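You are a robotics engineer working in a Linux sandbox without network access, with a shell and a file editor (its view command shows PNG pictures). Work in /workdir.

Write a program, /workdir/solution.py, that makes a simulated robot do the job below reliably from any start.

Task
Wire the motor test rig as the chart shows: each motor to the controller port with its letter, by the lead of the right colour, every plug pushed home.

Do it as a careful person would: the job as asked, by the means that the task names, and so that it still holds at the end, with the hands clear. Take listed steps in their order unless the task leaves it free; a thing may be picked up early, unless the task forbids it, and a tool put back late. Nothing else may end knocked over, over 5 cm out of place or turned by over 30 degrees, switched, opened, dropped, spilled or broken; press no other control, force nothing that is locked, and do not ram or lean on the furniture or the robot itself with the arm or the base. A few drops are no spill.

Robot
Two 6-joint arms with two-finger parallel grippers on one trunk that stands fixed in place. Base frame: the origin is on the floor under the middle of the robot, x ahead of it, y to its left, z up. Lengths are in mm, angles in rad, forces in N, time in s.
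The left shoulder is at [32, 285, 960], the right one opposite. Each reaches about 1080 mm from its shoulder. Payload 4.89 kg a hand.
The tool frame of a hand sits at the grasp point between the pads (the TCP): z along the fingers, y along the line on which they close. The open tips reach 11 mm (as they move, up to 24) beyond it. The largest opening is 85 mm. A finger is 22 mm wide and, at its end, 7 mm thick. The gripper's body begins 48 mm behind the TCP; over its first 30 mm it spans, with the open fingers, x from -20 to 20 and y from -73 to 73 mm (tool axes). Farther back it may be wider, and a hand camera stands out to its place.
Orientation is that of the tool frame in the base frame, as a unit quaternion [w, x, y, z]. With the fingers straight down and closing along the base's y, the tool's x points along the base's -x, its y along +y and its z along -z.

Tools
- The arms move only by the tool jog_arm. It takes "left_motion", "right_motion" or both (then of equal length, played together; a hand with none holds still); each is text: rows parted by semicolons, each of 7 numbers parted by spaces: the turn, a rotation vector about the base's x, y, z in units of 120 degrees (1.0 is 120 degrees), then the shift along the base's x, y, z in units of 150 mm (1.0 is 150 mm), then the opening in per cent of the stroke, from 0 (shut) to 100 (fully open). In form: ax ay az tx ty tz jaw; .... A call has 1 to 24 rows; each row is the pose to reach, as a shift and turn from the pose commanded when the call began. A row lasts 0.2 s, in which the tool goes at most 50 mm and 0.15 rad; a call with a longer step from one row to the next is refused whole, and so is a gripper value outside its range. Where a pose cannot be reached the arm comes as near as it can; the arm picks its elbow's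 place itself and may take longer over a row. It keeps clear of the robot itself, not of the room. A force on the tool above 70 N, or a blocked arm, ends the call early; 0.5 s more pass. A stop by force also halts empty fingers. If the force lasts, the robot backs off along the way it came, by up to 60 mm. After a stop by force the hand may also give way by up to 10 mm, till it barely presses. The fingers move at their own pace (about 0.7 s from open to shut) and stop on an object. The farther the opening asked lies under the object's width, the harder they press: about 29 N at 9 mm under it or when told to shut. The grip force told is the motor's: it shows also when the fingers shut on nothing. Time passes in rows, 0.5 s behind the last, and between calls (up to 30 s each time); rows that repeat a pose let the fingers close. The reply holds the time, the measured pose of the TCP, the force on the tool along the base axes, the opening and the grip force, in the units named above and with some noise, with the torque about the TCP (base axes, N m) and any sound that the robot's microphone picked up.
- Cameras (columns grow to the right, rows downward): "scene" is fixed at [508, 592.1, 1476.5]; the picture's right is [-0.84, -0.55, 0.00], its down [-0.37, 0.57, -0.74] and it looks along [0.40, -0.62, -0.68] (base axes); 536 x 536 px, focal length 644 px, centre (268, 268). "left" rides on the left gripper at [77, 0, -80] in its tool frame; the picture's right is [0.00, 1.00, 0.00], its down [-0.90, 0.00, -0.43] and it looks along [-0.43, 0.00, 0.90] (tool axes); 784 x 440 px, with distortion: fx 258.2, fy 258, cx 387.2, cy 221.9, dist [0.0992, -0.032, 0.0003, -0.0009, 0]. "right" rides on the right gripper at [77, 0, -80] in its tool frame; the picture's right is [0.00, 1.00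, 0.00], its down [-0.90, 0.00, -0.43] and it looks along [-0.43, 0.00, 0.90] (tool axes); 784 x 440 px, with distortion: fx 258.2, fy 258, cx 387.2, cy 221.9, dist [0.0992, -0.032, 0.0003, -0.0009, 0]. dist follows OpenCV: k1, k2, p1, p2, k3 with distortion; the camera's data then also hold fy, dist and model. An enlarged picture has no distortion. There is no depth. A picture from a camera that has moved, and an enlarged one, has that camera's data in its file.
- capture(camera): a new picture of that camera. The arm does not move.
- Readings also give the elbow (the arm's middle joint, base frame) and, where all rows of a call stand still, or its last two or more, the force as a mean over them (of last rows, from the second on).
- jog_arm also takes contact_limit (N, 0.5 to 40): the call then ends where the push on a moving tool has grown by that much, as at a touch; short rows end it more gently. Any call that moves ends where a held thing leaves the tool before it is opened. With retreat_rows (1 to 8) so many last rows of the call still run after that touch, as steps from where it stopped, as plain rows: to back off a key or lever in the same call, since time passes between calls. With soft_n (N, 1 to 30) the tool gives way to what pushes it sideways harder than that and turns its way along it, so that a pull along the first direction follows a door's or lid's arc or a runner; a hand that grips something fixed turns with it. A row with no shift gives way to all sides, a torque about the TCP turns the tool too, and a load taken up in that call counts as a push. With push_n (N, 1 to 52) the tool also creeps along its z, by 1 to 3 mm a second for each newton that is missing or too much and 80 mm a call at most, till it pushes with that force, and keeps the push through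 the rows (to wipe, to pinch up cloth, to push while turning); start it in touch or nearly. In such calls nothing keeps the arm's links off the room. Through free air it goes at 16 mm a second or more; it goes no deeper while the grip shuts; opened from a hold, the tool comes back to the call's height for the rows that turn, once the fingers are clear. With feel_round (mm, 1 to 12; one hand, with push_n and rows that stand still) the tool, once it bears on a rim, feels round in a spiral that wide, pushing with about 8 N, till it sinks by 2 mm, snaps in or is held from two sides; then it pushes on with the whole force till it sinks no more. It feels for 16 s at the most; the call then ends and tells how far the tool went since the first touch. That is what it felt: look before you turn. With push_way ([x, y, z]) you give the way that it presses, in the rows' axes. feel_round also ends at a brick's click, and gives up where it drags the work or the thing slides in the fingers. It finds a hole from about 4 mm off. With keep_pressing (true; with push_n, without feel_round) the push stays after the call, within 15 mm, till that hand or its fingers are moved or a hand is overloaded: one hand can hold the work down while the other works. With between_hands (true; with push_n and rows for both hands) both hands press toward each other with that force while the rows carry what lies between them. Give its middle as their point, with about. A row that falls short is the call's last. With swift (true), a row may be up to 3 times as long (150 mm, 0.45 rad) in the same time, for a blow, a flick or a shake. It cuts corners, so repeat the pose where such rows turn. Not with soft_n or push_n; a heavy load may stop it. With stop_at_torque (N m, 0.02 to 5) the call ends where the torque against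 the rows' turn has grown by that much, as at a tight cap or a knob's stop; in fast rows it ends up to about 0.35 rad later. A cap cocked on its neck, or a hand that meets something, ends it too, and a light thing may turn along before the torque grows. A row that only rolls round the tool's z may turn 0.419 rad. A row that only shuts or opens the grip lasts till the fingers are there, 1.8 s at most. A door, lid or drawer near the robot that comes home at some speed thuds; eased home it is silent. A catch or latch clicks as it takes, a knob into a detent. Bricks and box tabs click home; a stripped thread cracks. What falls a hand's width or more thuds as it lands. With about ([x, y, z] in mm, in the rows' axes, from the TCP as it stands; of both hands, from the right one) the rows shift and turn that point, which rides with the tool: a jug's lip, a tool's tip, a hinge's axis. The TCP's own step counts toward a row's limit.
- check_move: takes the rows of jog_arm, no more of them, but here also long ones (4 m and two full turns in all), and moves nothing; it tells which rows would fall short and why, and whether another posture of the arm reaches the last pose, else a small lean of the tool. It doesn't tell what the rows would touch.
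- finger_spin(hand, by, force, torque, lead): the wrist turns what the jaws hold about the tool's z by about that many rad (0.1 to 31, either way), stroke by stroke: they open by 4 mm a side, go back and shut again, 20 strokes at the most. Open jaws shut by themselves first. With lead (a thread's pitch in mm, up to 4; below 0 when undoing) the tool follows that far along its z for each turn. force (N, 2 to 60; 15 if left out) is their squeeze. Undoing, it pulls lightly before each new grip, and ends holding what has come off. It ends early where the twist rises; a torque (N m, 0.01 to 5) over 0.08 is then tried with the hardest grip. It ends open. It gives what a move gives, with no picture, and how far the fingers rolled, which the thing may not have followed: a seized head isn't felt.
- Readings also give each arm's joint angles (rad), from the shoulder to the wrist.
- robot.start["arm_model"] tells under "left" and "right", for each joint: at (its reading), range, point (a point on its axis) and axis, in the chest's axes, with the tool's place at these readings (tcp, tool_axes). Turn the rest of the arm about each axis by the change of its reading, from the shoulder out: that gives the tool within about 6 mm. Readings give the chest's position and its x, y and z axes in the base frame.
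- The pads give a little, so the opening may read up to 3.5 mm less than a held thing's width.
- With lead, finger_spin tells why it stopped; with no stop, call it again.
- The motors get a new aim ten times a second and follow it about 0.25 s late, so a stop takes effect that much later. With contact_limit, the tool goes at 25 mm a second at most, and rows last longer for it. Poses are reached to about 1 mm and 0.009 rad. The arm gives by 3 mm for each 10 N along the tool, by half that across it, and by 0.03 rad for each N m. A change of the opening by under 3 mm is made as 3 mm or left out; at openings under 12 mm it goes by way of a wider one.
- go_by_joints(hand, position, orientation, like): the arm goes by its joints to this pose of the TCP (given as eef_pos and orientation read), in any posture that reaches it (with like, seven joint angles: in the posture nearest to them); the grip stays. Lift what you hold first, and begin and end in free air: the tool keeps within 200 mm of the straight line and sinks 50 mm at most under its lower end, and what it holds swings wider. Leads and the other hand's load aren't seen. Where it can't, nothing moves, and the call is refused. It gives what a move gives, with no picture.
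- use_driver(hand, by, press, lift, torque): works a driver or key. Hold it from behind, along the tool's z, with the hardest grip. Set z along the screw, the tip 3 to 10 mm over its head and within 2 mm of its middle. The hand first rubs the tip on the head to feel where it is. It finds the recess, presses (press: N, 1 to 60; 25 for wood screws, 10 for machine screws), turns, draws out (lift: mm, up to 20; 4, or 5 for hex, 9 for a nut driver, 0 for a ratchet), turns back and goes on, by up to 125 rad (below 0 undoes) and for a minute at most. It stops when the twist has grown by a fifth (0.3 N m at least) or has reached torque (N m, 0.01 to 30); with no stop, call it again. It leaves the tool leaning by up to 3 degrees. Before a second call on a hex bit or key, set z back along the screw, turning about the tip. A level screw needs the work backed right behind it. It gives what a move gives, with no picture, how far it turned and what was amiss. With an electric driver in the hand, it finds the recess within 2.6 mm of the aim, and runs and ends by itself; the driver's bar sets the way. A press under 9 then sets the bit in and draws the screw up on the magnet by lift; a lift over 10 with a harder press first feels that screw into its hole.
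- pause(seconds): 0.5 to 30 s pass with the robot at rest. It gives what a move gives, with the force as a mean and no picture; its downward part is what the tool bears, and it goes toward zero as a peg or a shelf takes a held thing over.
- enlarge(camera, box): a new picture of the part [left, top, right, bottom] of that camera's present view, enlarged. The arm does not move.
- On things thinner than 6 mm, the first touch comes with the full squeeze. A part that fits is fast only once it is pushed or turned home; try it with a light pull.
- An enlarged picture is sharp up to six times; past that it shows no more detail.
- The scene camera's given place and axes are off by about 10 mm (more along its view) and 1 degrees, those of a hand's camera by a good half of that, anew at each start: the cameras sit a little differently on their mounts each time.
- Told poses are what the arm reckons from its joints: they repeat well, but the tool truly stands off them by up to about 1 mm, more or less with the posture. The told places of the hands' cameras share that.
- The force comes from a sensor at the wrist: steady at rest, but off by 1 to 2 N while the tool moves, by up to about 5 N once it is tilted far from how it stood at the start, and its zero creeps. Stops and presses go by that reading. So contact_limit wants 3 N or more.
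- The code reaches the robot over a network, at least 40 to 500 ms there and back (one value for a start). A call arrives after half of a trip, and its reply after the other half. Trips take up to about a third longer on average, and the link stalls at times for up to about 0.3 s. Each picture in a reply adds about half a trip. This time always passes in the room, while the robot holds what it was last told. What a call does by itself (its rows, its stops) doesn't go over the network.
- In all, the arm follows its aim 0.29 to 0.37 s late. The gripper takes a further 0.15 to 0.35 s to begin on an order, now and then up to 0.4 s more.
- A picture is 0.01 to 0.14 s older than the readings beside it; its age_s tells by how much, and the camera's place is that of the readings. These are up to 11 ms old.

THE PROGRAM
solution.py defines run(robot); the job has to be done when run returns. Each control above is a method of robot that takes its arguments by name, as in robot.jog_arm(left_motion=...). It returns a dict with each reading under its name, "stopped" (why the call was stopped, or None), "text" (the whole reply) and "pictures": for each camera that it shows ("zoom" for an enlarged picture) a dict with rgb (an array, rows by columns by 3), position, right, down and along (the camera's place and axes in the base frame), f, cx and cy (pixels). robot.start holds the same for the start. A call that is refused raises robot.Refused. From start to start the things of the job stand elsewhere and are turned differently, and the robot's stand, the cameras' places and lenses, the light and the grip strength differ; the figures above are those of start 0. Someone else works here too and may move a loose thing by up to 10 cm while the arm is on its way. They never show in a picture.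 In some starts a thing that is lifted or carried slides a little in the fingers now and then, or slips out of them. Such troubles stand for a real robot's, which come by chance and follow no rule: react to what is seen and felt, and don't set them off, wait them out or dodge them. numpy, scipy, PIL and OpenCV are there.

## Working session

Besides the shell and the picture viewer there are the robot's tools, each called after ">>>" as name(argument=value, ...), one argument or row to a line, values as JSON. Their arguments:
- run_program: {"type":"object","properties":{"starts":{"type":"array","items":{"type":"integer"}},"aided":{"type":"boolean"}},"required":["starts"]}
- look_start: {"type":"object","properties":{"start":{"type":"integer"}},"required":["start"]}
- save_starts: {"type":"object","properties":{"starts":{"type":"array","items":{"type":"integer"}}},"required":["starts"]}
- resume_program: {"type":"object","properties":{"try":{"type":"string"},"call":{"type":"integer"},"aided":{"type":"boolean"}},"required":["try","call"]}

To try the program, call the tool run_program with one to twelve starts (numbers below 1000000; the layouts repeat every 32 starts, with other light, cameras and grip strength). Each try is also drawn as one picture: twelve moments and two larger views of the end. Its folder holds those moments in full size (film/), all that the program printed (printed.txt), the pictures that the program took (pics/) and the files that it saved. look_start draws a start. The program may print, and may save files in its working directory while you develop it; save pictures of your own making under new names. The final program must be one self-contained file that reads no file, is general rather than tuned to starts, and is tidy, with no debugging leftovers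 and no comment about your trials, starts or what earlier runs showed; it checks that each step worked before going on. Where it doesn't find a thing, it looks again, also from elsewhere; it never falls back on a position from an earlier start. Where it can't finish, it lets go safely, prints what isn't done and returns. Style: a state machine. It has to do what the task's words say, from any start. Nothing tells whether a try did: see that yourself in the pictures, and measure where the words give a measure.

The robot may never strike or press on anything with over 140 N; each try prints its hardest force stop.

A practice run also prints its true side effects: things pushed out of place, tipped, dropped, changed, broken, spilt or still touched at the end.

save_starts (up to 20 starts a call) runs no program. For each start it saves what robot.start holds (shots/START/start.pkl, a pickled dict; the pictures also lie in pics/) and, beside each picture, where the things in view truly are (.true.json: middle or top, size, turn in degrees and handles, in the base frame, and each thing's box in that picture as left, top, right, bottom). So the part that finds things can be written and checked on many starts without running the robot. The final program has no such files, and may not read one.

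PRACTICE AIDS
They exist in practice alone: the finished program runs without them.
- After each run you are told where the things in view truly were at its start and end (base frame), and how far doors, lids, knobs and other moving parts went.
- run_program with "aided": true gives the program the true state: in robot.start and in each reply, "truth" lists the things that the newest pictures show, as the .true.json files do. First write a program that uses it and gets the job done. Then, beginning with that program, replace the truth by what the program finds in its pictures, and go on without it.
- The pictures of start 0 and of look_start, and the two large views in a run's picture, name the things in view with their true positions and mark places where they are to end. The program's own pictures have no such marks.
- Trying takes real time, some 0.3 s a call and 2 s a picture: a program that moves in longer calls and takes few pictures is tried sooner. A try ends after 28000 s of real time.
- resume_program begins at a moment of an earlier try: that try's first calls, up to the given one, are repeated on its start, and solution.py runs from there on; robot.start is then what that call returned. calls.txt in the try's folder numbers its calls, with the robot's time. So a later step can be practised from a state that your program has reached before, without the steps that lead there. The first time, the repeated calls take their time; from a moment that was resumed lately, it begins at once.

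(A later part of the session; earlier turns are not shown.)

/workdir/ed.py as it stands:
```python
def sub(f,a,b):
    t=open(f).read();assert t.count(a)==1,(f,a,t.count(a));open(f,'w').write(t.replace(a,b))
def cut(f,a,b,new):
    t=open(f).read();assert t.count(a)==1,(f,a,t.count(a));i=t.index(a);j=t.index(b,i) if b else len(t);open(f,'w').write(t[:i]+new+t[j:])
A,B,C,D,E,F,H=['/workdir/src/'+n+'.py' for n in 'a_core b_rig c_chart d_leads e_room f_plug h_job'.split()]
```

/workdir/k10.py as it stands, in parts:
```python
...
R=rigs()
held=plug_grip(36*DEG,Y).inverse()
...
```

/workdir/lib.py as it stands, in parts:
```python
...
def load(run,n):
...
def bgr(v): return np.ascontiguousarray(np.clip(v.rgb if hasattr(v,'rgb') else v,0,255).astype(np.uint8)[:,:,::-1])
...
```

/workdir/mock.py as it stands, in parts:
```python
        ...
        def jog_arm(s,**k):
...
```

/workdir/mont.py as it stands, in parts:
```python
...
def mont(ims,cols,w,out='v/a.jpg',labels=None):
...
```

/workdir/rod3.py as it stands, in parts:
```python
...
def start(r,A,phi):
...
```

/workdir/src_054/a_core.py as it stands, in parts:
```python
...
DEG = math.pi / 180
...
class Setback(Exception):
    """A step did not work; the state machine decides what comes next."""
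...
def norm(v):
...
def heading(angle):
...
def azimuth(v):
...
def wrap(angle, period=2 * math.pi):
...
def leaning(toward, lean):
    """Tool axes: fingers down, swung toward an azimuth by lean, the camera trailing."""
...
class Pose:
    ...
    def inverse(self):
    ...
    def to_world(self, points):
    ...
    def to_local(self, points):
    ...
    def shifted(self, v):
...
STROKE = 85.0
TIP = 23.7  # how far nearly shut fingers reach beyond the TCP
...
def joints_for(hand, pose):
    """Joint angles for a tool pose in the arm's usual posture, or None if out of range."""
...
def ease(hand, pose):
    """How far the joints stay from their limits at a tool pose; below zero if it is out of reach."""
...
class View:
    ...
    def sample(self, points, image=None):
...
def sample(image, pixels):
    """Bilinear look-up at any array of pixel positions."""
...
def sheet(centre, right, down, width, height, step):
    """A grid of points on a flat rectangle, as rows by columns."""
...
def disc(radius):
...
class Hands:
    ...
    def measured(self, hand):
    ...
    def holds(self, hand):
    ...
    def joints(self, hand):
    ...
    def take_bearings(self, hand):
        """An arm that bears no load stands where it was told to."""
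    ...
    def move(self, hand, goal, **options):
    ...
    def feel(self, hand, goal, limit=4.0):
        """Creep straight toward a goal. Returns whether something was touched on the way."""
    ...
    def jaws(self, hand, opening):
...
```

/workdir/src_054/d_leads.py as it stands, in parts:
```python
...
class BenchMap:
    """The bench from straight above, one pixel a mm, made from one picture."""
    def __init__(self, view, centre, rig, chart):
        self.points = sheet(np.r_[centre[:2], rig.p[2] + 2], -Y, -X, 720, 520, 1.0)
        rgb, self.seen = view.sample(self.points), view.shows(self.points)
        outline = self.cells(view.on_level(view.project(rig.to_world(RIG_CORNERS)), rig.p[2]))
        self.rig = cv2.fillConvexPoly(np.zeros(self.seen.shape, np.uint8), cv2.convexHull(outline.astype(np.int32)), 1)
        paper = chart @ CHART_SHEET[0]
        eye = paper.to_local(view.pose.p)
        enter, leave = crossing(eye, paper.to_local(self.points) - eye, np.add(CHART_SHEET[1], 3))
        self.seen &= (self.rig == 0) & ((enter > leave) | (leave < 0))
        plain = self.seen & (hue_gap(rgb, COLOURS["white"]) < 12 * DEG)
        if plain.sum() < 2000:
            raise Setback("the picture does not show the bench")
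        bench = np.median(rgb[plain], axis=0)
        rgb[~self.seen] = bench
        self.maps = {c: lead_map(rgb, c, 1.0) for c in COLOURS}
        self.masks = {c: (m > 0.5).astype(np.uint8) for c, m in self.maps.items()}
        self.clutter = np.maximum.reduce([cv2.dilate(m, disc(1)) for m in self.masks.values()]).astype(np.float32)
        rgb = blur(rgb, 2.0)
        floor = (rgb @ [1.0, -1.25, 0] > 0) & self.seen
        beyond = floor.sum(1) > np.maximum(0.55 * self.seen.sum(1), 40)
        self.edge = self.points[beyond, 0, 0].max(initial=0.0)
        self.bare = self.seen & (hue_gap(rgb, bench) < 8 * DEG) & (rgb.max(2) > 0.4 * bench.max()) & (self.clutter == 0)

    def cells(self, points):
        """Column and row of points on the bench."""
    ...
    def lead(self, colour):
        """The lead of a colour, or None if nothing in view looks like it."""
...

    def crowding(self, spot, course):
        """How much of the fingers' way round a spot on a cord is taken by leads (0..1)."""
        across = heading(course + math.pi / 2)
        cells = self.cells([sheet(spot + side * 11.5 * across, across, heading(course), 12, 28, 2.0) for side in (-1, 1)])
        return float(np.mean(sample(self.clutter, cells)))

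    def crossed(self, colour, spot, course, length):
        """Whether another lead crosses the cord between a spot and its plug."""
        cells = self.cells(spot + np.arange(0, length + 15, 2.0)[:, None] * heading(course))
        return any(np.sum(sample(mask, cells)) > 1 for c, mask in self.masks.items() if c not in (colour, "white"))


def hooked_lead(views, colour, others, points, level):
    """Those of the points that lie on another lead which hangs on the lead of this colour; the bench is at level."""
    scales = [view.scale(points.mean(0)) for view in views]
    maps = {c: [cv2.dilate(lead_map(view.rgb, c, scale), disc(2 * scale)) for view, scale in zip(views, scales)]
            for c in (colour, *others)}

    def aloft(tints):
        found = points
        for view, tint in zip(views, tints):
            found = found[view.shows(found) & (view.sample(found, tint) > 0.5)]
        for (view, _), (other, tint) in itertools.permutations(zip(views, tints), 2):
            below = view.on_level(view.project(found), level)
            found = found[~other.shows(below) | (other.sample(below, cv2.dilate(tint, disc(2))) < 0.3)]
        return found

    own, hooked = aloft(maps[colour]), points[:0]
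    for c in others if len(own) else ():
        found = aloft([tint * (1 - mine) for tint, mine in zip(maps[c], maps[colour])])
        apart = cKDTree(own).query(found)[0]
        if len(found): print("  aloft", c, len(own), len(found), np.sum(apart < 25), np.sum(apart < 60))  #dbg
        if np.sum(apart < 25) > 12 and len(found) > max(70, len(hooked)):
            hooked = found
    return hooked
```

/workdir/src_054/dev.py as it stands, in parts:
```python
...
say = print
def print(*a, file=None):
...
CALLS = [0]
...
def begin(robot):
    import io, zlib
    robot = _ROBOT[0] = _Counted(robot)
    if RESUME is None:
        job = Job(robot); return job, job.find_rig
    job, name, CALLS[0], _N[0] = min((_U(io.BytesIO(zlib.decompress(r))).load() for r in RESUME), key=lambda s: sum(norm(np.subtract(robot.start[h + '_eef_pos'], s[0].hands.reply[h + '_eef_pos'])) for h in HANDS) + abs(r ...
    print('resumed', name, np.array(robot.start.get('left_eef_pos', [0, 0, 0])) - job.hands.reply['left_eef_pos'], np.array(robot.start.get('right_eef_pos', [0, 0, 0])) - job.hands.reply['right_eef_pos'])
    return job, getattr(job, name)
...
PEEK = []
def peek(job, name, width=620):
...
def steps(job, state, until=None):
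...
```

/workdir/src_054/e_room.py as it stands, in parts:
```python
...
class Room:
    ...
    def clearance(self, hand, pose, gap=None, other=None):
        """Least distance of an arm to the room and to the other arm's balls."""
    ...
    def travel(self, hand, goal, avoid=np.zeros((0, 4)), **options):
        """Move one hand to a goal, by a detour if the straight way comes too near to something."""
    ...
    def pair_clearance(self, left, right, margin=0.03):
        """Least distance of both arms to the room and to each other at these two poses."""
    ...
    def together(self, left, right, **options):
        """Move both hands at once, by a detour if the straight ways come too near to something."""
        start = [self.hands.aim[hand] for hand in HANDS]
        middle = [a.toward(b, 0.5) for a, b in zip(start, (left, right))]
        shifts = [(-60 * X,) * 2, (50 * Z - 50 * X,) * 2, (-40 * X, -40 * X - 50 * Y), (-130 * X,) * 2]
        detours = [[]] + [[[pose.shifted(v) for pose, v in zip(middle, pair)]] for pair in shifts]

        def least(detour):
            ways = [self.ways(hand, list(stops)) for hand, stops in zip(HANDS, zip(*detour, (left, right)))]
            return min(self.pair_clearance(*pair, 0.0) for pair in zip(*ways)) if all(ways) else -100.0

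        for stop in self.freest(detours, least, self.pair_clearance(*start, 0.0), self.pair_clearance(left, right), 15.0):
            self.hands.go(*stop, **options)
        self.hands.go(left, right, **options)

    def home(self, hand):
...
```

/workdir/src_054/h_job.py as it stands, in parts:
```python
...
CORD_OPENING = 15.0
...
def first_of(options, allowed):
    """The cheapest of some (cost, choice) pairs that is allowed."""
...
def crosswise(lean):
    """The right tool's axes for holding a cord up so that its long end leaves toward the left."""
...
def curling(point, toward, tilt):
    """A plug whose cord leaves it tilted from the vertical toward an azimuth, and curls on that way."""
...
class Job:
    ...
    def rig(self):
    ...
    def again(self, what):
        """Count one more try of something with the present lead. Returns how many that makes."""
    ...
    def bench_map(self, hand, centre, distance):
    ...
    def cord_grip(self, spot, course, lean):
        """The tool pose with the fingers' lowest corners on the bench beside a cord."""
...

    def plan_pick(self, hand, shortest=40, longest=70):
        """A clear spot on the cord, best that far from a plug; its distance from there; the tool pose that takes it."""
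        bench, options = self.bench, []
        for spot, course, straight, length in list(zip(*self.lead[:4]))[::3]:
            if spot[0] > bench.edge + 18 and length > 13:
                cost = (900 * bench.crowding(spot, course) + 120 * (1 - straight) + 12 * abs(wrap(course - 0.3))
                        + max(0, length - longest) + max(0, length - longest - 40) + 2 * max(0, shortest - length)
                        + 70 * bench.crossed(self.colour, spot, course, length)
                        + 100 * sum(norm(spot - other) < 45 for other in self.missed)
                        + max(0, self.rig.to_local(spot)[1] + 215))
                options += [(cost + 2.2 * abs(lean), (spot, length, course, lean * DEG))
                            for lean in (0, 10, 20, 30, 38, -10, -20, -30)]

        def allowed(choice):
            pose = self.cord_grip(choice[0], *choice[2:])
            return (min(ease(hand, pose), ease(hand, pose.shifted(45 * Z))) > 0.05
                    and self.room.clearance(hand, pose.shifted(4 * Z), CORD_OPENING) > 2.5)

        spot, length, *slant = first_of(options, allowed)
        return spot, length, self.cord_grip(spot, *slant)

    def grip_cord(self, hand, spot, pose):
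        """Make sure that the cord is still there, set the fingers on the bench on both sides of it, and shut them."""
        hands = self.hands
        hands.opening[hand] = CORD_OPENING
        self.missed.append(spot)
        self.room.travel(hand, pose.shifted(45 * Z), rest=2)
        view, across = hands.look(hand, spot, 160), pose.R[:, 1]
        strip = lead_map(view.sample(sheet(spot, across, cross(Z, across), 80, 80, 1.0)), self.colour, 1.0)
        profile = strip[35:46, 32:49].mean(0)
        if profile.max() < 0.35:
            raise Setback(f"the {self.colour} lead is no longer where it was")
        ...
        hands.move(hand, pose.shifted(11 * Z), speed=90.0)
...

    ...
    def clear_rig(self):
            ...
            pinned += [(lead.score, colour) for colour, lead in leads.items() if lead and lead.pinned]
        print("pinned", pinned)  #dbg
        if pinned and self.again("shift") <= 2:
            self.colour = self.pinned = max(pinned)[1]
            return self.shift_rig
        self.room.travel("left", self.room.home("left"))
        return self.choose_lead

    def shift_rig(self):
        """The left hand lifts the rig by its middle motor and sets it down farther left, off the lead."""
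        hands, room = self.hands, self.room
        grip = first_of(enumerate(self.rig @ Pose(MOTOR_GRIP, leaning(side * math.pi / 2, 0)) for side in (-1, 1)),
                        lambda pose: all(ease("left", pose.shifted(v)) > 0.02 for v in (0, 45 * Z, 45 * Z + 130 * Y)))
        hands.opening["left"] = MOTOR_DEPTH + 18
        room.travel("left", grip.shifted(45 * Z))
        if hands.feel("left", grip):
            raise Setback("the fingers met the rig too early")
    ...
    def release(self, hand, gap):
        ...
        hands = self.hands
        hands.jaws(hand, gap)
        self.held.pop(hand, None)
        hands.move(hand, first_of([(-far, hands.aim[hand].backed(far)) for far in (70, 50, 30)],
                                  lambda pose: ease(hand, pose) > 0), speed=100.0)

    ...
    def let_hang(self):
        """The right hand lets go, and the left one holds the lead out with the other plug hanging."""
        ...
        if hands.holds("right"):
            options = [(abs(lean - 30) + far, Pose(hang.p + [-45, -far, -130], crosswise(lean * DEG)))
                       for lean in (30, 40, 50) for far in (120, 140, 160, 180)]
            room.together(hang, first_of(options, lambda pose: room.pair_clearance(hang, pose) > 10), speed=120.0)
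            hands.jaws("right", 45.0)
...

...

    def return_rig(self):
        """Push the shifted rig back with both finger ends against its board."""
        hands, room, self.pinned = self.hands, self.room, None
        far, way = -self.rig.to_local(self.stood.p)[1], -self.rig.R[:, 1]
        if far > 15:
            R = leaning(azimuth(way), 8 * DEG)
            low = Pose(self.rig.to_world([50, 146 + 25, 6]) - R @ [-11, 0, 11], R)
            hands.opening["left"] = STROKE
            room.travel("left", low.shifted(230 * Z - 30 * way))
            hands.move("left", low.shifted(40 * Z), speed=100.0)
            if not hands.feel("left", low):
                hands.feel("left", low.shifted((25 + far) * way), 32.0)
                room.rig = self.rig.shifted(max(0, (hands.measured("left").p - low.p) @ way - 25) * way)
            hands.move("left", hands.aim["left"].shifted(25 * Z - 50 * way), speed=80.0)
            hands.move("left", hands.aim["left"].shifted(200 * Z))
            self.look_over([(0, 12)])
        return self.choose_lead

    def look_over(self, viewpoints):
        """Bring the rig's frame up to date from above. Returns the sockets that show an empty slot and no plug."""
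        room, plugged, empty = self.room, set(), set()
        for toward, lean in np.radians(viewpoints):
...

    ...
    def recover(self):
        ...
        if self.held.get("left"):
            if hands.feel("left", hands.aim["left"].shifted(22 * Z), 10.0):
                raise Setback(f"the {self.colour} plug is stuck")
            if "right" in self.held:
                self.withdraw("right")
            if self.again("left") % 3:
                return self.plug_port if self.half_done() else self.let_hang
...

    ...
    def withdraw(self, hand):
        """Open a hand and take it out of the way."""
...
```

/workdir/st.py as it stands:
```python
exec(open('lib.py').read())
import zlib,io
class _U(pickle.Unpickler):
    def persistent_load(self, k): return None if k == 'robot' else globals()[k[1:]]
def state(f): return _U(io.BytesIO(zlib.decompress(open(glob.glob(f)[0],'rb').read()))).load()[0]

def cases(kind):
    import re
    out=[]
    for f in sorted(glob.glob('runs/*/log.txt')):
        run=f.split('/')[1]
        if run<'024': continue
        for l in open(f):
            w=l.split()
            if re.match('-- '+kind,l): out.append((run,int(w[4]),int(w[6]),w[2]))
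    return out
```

```bash
cd /workdir && cat > e6.py <<'E'
from ed import *
cut(D,'    def crowding(self, spot, course):','    def crossed(','''    def crowding(self, middle, course):
        """How much leads are in the way of fingers set down round a point: under them, or more than one between them."""
        across = heading(course + math.pi / 2)
        free = sample(self.free, self.cells(sheet(middle + 0.5 * across, across, heading(course), 30, 23, 1.0)))
        room = min(free[:, :8].min(), free[:, -8:].min())
        return 20 * max(0, 4 - room) ** 2 + 2000 * max(0, np.mean(free[:, 8:-8] < 0) - 0.42)

''')
sub(D,'''        self.clutter = np.maximum.reduce([cv2.dilate(m, disc(1)) for m in self.masks.values()]).astype(np.float32)
''','''        leads = np.maximum.reduce(list(self.masks.values()))
        outside, inside = (cv2.distanceTransform(mask, cv2.DIST_L2, 5) for mask in (1 - leads, leads))
        self.free = np.where(leads, 0.5 - inside, outside - 0.5)  # mm to the nearest lead
''')
sub(D,'(self.clutter == 0)','(self.free > 1)')
cut(H,'    def plan_pick(','    def grip_cord(','''    def plan_pick(self, hand, shortest=40, longest=70):
        """A clear spot on the cord, best that far from a plug; its distance from there; the tool pose that takes it."""
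        bench, options = self.bench, []
        for spot, course, straight, length in list(zip(*self.lead[:4]))[::3]:
            if spot[0] > bench.edge + 18 and length > 13:
                middles = [(abs(aside), spot + aside * heading(course + math.pi / 2)) for aside in (0, -1.5, 1.5, -3, 3)]
                cost, middle = min(((bench.crowding(m, course) + aside, m) for aside, m in middles), key=lambda c: c[0])
                cost += (120 * (1 - straight) + 12 * abs(wrap(course - 0.3))
                         + max(0, length - longest) + max(0, length - longest - 40) + 2 * max(0, shortest - length)
                         + 70 * bench.crossed(self.colour, spot, course, length)
                         + 100 * sum(norm(spot - other) < 25 for other in self.missed)
                         + max(0, self.rig.to_local(spot)[1] + 215))
                options += [(cost + 2.2 * abs(lean), (spot, length, middle, course, lean * DEG))
                            for lean in (0, 10, 20, 30, 38, -10, -20, -30)]

        def allowed(choice):
            pose = self.cord_grip(*choice[2:])
            return (min(ease(hand, pose), ease(hand, pose.shifted(45 * Z))) > 0.05
                    and self.room.clearance(hand, pose.shifted(4 * Z), CORD_OPENING) > 2.5)

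        spot, length, *grip = first_of(options, allowed)
        return spot, length, self.cord_grip(*grip)

''')
E
python3 e6.py; cat > k41.py <<'E'
exec(open('st.py').read())
import re,sys
ims=[];labs=[]
for f in sorted(glob.glob(f'runs/{sys.argv[1]}*/state_*_pick_cord.bin')):
    run=f.split('/')[1];c=int(f.split('state_')[1][:3])
    L=open(f'runs/{run}/log.txt').read().split('\n');i=[k for k,l in enumerate(L) if l.startswith('-- pick_cord') and int(l.split()[4])==c][0]
    if not L[i+1].startswith('touch'): continue
    j=state(f);n=int(L[i].split()[6]);v=load(run,n-1);w=load(run,n)
    t=float(L[i+1].split()[1]);old=w.r['target'];oc=azimuth(-w.tools['right'].R[:,0])
    j.bench=b=BenchMap(v,v.r['target'],j.rig,j.room.chart);j.lead=b.lead(j.colour);j.missed=[]
    spot,length,pose=j.plan_pick('right');course=azimuth(-pose.R[:,0]);lean=math.asin(pose.R[:2,2]@heading(course)[:2])
    mid=pose.to_world([11*np.sign(round(lean,2)),0,TIP])+3*np.sign(round(lean,2))*heading(course)
    co,cn=b.crowding(old,oc),b.crowding(mid,course)
    ol=j.lead.from_plug[np.linalg.norm(j.lead.spots-old,axis=1).argmin()]
    s=f'{run[4:]} {j.colour} touch {t:.1f} old cost {co:.0f} len {ol:.0f} | new cost {cn:.0f} len {length:.0f} lean {lean/DEG:.0f} moved {norm(spot-old):.0f}'
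    if co>15 or cn>15 or t>4 or not 30<=length<=80:
        print(s,flush=True)
        g=sheet(np.r_[j.lead.spots.mean(0)[:2],j.rig.p[2]+2],-Y,-X,220,220,0.5);im=bgr(v.sample(g))
        for m,cc,col in((old,oc,(255,0,255)),(mid,course,(255,255,0))):
            a=heading(cc+math.pi/2);h=heading(cc)
            for sd in(-1,1):
                P=np.array([m+sd*y*a+x*h for y,x in((7.5,-11),(7.5,11),(14.5,11),(14.5,-11))])
                cv2.polylines(im,[((g[0,0,:2]-P[:,:2])[:,::-1]*2).astype(np.int32)],True,col,1)
        ims.append(im);labs.append(f'{run[9:]} {j.colour[0]} t{t:.1f} {co:.0f}/{cn:.0f}')
mont(ims[:24],6,310,labels=labs[:24])
E
time python3 k41.py 05[34]
```

```text
start35 yellow touch 3.2 old cost 24 len 45 | new cost 0 len 57 lean 0 moved 13
start42 red touch 5.8 old cost 210 len 34 | new cost 9 len 37 lean 0 moved 3
start42 red touch 2.5 old cost 24 len 40 | new cost 0 len 65 lean 0 moved 25
start43 blue touch 2.2 old cost 0 len 85 | new cost 0 len 85 lean 0 moved 0
start45 green touch 1.4 old cost 0 len 81 | new cost 0 len 81 lean 20 moved 0
start55 green touch 2.4 old cost 0 len 99 | new cost 0 len 99 lean 30 moved 0
start56 green touch 1.7 old cost 0 len 96 | new cost 0 len 96 lean 0 moved 0
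start63 green touch 2.2 old cost 37 len 91 | new cost 0 len 94 lean 0 moved 3
start63 yellow touch 2.2 old cost 55 len 47 | new cost 17 len 48 lean 0 moved 1
start32 yellow touch 2.8 old cost 80 len 64 | new cost 1 len 79 lean 0 moved 15
start38 yellow touch 2.4 old cost 17 len 42 | new cost 0 len 47 lean 0 moved 34
start46 yellow touch 2.3 old cost 423 len 54 | new cost 64 len 96 lean 0 moved 70
start48 green touch 5.2 old cost 578 len 30 | new cost 312 len 51 lean 0 moved 17
start48 green touch 5.8 old cost 1254 len 124 | new cost 101 len 154 lean 0 moved 27
start48 green touch 2.7 old cost 356 len 84 | new cost 174 len 85 lean 0 moved 1
start49 yellow touch 3.1 old cost 18 len 45 | new cost 0 len 68 lean 0 moved 24
start57 yellow touch 3.5 old cost 345 len 89 | new cost 131 len 98 lean 0 moved 9
start57 red touch 3.9 old cost 56 len 69 | new cost 0 len 69 lean 10 moved 0
start61 yellow touch 1.3 old cost 26 len 59 | new cost 2 len 62 lean 0 moved 3
start62 green touch 2.2 old cost 61 len 93 | new cost 0 len 94 lean 0 moved 1
real	1m1.046s
user	0m58.999s
sys	0m1.800s
```

View /workdir/v/a.jpg

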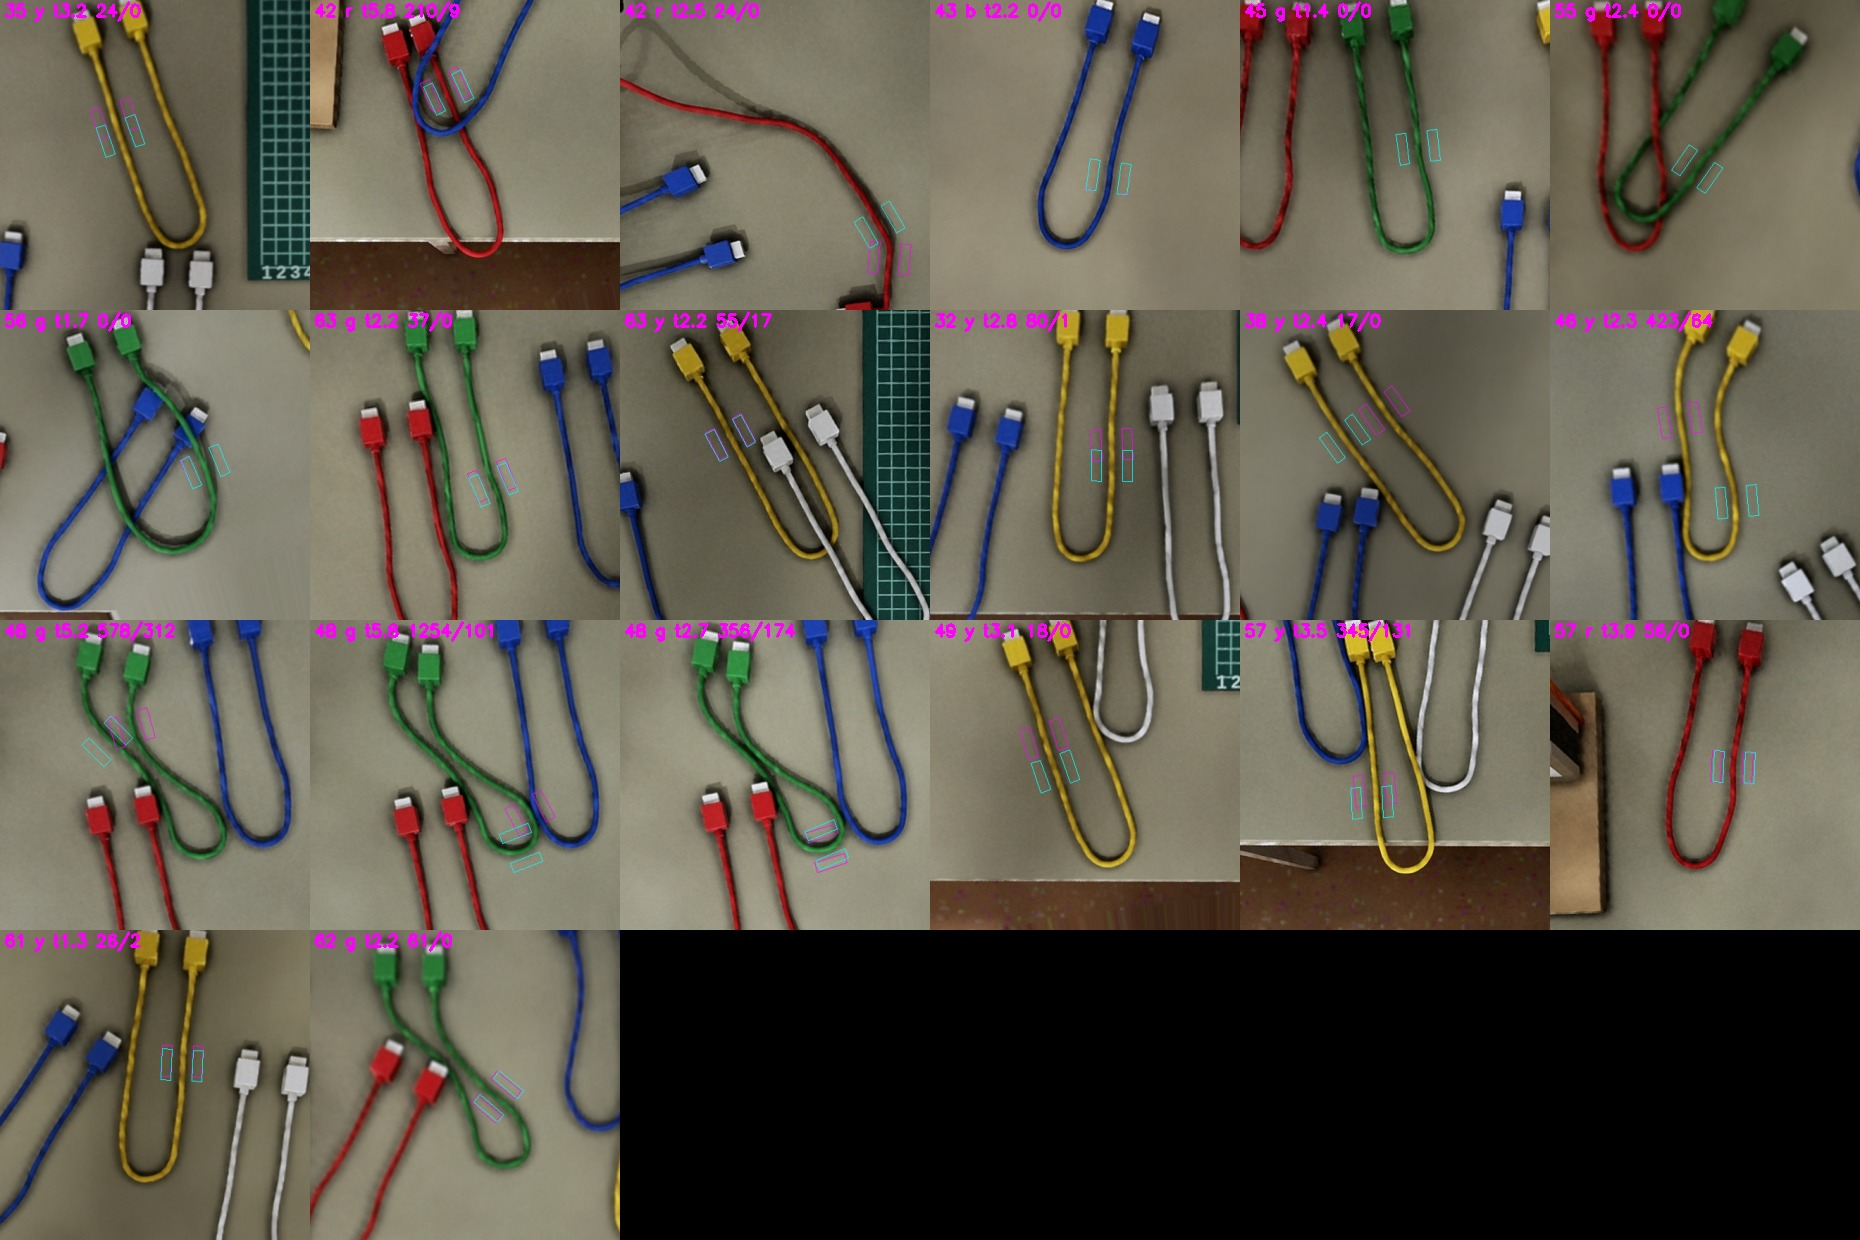

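```bash
cd /workdir && cat > e7.py <<'E'
from ed import *
sub(D,'''    def crowding(self, middle, course):''','''    def crowding(self, middle, course, width):''')
sub(D,'heading(course), 30, 23, 1.0)))','heading(course), 30, width, 1.0)))')
cut(H,'        bench, options = self.bench, []\n        for spot, course, straight, length in','        def allowed(choice):\n            pose = self.cord_grip(*choice[2:])','''        bench, options = self.bench, []
        for spot, course, straight, length in list(zip(*self.lead[:4]))[::3]:
            if spot[0] < bench.edge + 18 or length < 14:
                continue
            ahead, behind = (bench.crossed(self.colour, spot, *way) for way in ((course, length), (course + math.pi, 25)))
            cost = (120 * (1 - straight) + 12 * abs(wrap(course - 0.3)) + 70 * ahead + 120 * (ahead and behind)
                    + max(0, length - longest) + max(0, length - longest - 40) + 2 * max(0, shortest - length)
                    + 100 * sum(norm(spot - other) < 25 for other in self.missed)
                    + max(0, self.rig.to_local(spot)[1] + 215))
            # A finger that leans far comes down by its corner only.
            for width, leans in ((23, (0, 10, 20, -10, -20)), (13, (30, 38, -30))):
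                middles = [spot + aside * heading(course + math.pi / 2) for aside in (0, -1.5, 1.5, -3, 3)]
                crowded = [bench.crowding(middle, course, width) + norm(middle - spot) for middle in middles]
                options += [(cost + min(crowded) + 2.2 * abs(lean),
                             (spot, length, middles[np.argmin(crowded)], course, lean * DEG)) for lean in leans]

''')
sub(H,'''        print("pinned", pinned)  #dbg
        if pinned and self.again("shift") <= 2:
            self.colour = self.pinned = max(pinned)[1]
            return self.shift_rig
        self.room.travel("left", self.room.home("left"))
        return self.choose_lead
''','''        print("pinned", pinned)  #dbg
        self.room.travel("left", self.room.home("left"))
        for _, self.colour in sorted(pinned, reverse=True):
            if not self.lies_clear() and self.again("shift") <= 2:
                self.pinned = self.colour
                return self.shift_rig
        return self.choose_lead

    def lies_clear(self):
        """Whether the present lead is to be seen whole and well away from the rig."""
        leads = [self.bench_map("right", self.rig.p + [60, y, 0], 440).lead(self.colour) for y in (-290, -480)]
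        self.room.travel("right", self.room.home("right"))
        return any(lead and lead.score > 120 and self.rig.to_local(lead.spots)[:, 1].max() < -180 and not lead.pinned
                   for lead in leads)
''')
sub(H,'''        hands.jaws(hand, gap)
        self.held.pop(hand, None)
''','''        hands.jaws(hand, gap)
        hands.take_bearings(hand)
        self.held.pop(hand, None)
''')
sub(H,'''            options = [(abs(lean - 30) + far, Pose(hang.p + [-45, -far, -130], crosswise(lean * DEG)))
                       for lean in (30, 40, 50) for far in (120, 140, 160, 180)]
''','''            span = norm(hands.aim["right"].to_world(TIP * Z) - (hands.aim["left"] @ self.held["left"]).p)
            options = [(abs(lean - 30) + far - down, Pose(hang.p + [-45, -far, -down], crosswise(lean * DEG)))
                       for lean in (30, 40, 50) for far in range(100, 181, 20) for down in (130, 100, 70, 40, 10)
                       if norm([45, far, down]) < span + 10 and far + down != 230]
''')
E
python3 e7.py; sed -i 's/b.crowding(old,oc),b.crowding(mid,course)/b.crowding(old,oc,23),b.crowding(mid,course,23 if abs(lean)<.45 else 13)/; s/if co>15 or cn>15 or t>4 or not 30<=length<=80/if co>60 or cn>15 or t>4 or not 30<=length<=100 or abs(lean)>.45/' k41.py; time python3 k41.py 05[34]; python3 - <<'E'
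exec(open('st.py').read())
j=state('runs/054_start48/state_166_let_hang.bin');h=j.hands;r=j.room
print(r.pair_clearance(h.aim['left'],h.aim['right'],0), joints_for('left',h.aim['left']), h.joints('left'))
for f in ['runs/054_start48/state_137_let_hang.bin','runs/054_start48/state_166_let_hang.bin','runs/054_start50/state_*_let_hang.bin','runs/054_start61/state_*_let_hang.bin']:
    j=state(f);h=j.hands;r=j.room;rig=j.rig
    aside=min(rig.p[1]-280,10)
    options = [(abs(tilt - 50) + 0.3 * abs(x - 50) + 0.1 * abs(y - aside),curling([rig.p[0] + x, y, rig.p[2] + 430], 150 * DEG, tilt * DEG) @ j.held["left"].inverse()) for tilt in (50, 58, 66) for x in (50, 35, 20) for y in (aside, aside + 30)]
    hang=first_of(options, lambda pose: ease("left", pose) > 0.2)
    print('span',norm(h.aim["right"].to_world(TIP * Z) - (h.aim["left"] @ j.held["left"]).p), 'start',r.pair_clearance(h.aim['left'],h.aim['right'],0))
    for far in (80,100,120,140): print(far,[ [round(r.pair_clearance(hang,Pose(hang.p + [-45, -far, -down], crosswise(lean * DEG)))) for lean in (30,50)] for down in (130,100,70,40,10)])
E
```

```text
start42 red touch 5.8 old cost 210 len 34 | new cost 0 len 42 lean 30 moved 8
start45 red touch 1.5 old cost 0 len 72 | new cost 0 len 72 lean 38 moved 0
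start55 green touch 2.4 old cost 0 len 99 | new cost 0 len 99 lean 30 moved 0
start63 yellow touch 2.2 old cost 55 len 47 | new cost 17 len 48 lean 0 moved 1
start32 yellow touch 2.8 old cost 80 len 64 | new cost 1 len 79 lean 0 moved 15
start46 yellow touch 2.3 old cost 423 len 54 | new cost 64 len 96 lean 0 moved 70
start48 green touch 5.2 old cost 578 len 30 | new cost 26 len 25 lean 30 moved 5
start48 green touch 5.8 old cost 1254 len 124 | new cost 186 len 46 lean 30 moved 100
start48 green touch 2.7 old cost 356 len 84 | new cost 9 len 87 lean 30 moved 11
start57 yellow touch 3.5 old cost 345 len 89 | new cost 15 len 92 lean 30 moved 3
start62 green touch 2.2 old cost 61 len 93 | new cost 0 len 94 lean 0 moved 1
59.63048939209736 [ 0.71  0.81  1.3   2.76  2.15 -0.07] [ 0.71  0.81  1.3   2.76  2.15 -0.07]
span 151.89409671924915 start 39.42729316029043
80 [[35, 68], [28, 62], [34, 64], [34, 57], [38, 51]]
100 [[43, 77], [39, 72], [46, 75], [53, 75], [56, 69]]
120 [[49, 83], [46, 80], [55, 85], [67, 93], [75, 88]]
140 [[60, 93], [57, 90], [65, 94], [79, 105], [93, 107]]
span 164.7924345540999 start 59.63048939209736
80 [[35, 68], [28, 62], [34, 63], [33, 57], [37, 51]]
100 [[43, 77], [39, 72], [46, 75], [53, 74], [56, 69]]
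120 [[49, 83], [46, 80], [55, 85], [67, 92], [75, 88]]
140 [[60, 93], [57, 90], [65, 94], [79, 105], [92, 107]]
span 190.87111338175217 start 60.461364362074676
80 [[35, 68], [28, 62], [34, 64], [34, 57], [38, 51]]
100 [[43, 77], [39, 72], [46, 75], [53, 75], [56, 69]]
120 [[49, 83], [46, 80], [55, 85], [67, 93], [75, 88]]
140 [[60, 93], [57, 90], [65, 94], [79, 105], [93, 107]]
span 198.04601127721364 start 57.619940815955715
80 [[35, 68], [28, 62], [34, 64], [33, 57], [37, 51]]
100 [[43, 77], [39, 72], [46, 75], [53, 75], [56, 69]]
120 [[49, 83], [46, 80], [55, 85], [67, 93], [75, 88]]
140 [[60, 93], [57, 90], [65, 94], [79, 105], [93, 107]]
real	0m56.236s
user	0m56.557s
sys	0m1.102s
```

```bash
cd /workdir && cat > e8.py <<'E'
from ed import *
cut(H,'            options = [(abs(lean - 30) + far - down,','            room.together(hang,','''            # The cord between the hands must stay slack.
            share = min(1.0, span / 175)
            options = [(lean + far, Pose(hang.p - share * np.array([45, far, 130]), crosswise(lean * DEG)))
                       for lean in (30, 40, 50) for far in (120, 140, 160)]
''')
sub(E,'''shifts = [(-60 * X,) * 2, (50 * Z - 50 * X,) * 2, (-40 * X, -40 * X - 50 * Y), (-130 * X,) * 2]''',
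'''shifts = [(-60 * X,) * 2, (50 * Z - 50 * X,) * 2, (-40 * X, -40 * X - 50 * Y), (-130 * X,) * 2,
                  (50 * Y - 60 * Z, 0 * X), (80 * Y - 80 * Z, 20 * Z)]''')
cut(H,'    def return_rig(self):','    def look_over(','''    def return_rig(self):
        """Push the shifted rig back with both finger ends against its board."""
        hands, room = self.hands, self.room
        far, way = -self.rig.to_local(self.stood.p)[1], -self.rig.R[:, 1]
        if far < 18 or self.again("return") > 4:
            self.pinned = None
            return self.choose_lead
        R = leaning(azimuth(way), 8 * DEG)
        low = Pose(self.rig.to_world([50, 146 + 25, 6]) - R @ [-11, 0, 11], R)
        hands.opening["left"] = STROKE
        room.travel("left", low.shifted(230 * Z - 30 * way))
        hands.move("left", low.shifted(40 * Z), speed=100.0)
        if not hands.feel("left", low):
            hands.feel("left", low.shifted((25 + far) * way), 32.0)
            room.rig = self.rig.shifted(max(0, (hands.measured("left").p - low.p) @ way - 25) * way)
        hands.move("left", hands.aim["left"].shifted(25 * Z - 50 * way), speed=80.0)
        hands.move("left", hands.aim["left"].shifted(200 * Z))
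        self.look_over([(0, 12)])
        return self.return_rig

''')
sub(H,'''            if hands.feel("left", hands.aim["left"].shifted(22 * Z), 10.0):
                raise Setback(f"the {self.colour} plug is stuck")
            if "right" in self.held:
                self.withdraw("right")
''','''            low = self.room.clearance("left", hands.aim["left"]) < 25
            if low and hands.feel("left", hands.aim["left"].shifted(22 * Z), 10.0):
                raise Setback(f"the {self.colour} plug is stuck")
            if hands.holds("right"):
                self.withdraw("right")
''')
E
python3 e8.py; python3 - <<'E'
exec(open('st.py').read())
plan={38:'78351',49:'87643',50:'31787',54:'14878',57:'63586',62:'56738',55:'78787',58:'87878'}
d={}
for s,p in plan.items():
    j=state(sorted(glob.glob(f'runs/05[34]_start{s}/state_000*'))[0]);d[tuple(j.hands.reply['left_eef_pos'])]=p
open('src/chaos.py','w').write('PLAN = %r\n'%d+'''
PEEK += ['plug_port', 'fetch_lead', 'return_rig', 'find_loose', 'recover']
def lose(job, hand):
    h = job.hands
    for gap in (h.gap(hand) + 16, 0):
        h.reply = h.robot.jog_arm(**{hand + '_motion': '; '.join(['0 0 0 0 0 0 %.1f' % (100 * gap / STROKE)] * 5)})
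    print('FAULT', hand, h.gap(hand))
def arm_faults(plan):
    left = dict(zip(['green', 'yellow', 'red', 'white', 'blue'], plan))
    def due(job, k):
        if left.get(job.colour) == k:
            del left[job.colour]; say('fault', k, job.colour, CALLS[0]); return True
    def after(name, *faults):
        f = getattr(Job, name)
        def g(self, *a, **o):
            r = f(self, *a, **o)
            for k, hand, *cond in faults:
                if all(c(*a) for c in cond) and due(self, k): lose(self, hand)
            return r
        g.__name__ = name; setattr(Job, name, g)
    after('lift_lead', ('1', 'right')); after('take_first', ('2', 'left')); after('let_hang', ('3', 'left'))
    after('pinch_second', ('4', 'left'), ('5', 'right')); after('plug_motor', ('7', 'right'))
    after('check_rig', ('6', 'left', lambda s: s >= 5), ('8', 'left', lambda s: s < 5))
def run(robot):
    import traceback
    for p, plan in PLAN.items():
        if norm(np.subtract(p, robot.start['left_eef_pos'])) < 1: arm_faults(plan)
    job, state = begin(robot)
    n = 0
    while state is not None:
        try:
            state = steps(job, state)
        except (Setback, robot.Refused, ValueError, LookupError, cv2.error) as e:
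            tb = [f.name for f in traceback.extract_tb(e.__traceback__) if f.name not in ('g', '_dplay')][2:]
            print('SETBACK', job.colour, tb, repr(e)); say('SB', CALLS[0], job.colour, '>'.join(tb[:2]), str(e)[:44] if isinstance(e, Setback) else repr(e))
            peek(job, 'fail'); n += 1
            state = job.recover if n < 20 else job.stop if n == 20 else None
    say('filled', len(job.filled), 'todo', job.todo, 'real', round(time.time() - _T0))
''')
j=state('runs/054_start48/state_166_let_hang.bin');h=j.hands
h.go=lambda *a,**o: print('go',[p.p for p in a if p is not None])
h.jaws=lambda *a:None;h.move=lambda *a,**o:None
j.let_hang()
E
sed -i 's/^        if len(found): print("  aloft"/        if len(found) > 20: print("  aloft"/' src/d_leads.py; ./mk.py src/chaos.py
```

```text
go [array([ 718.87,  -30.53, 1014.56]), array([ 704.14, -111.88, 1092.4 ])]
go [array([ 735.21,  -30.76, 1195.75]), array([ 692.83, -143.76, 1073.33])]
```

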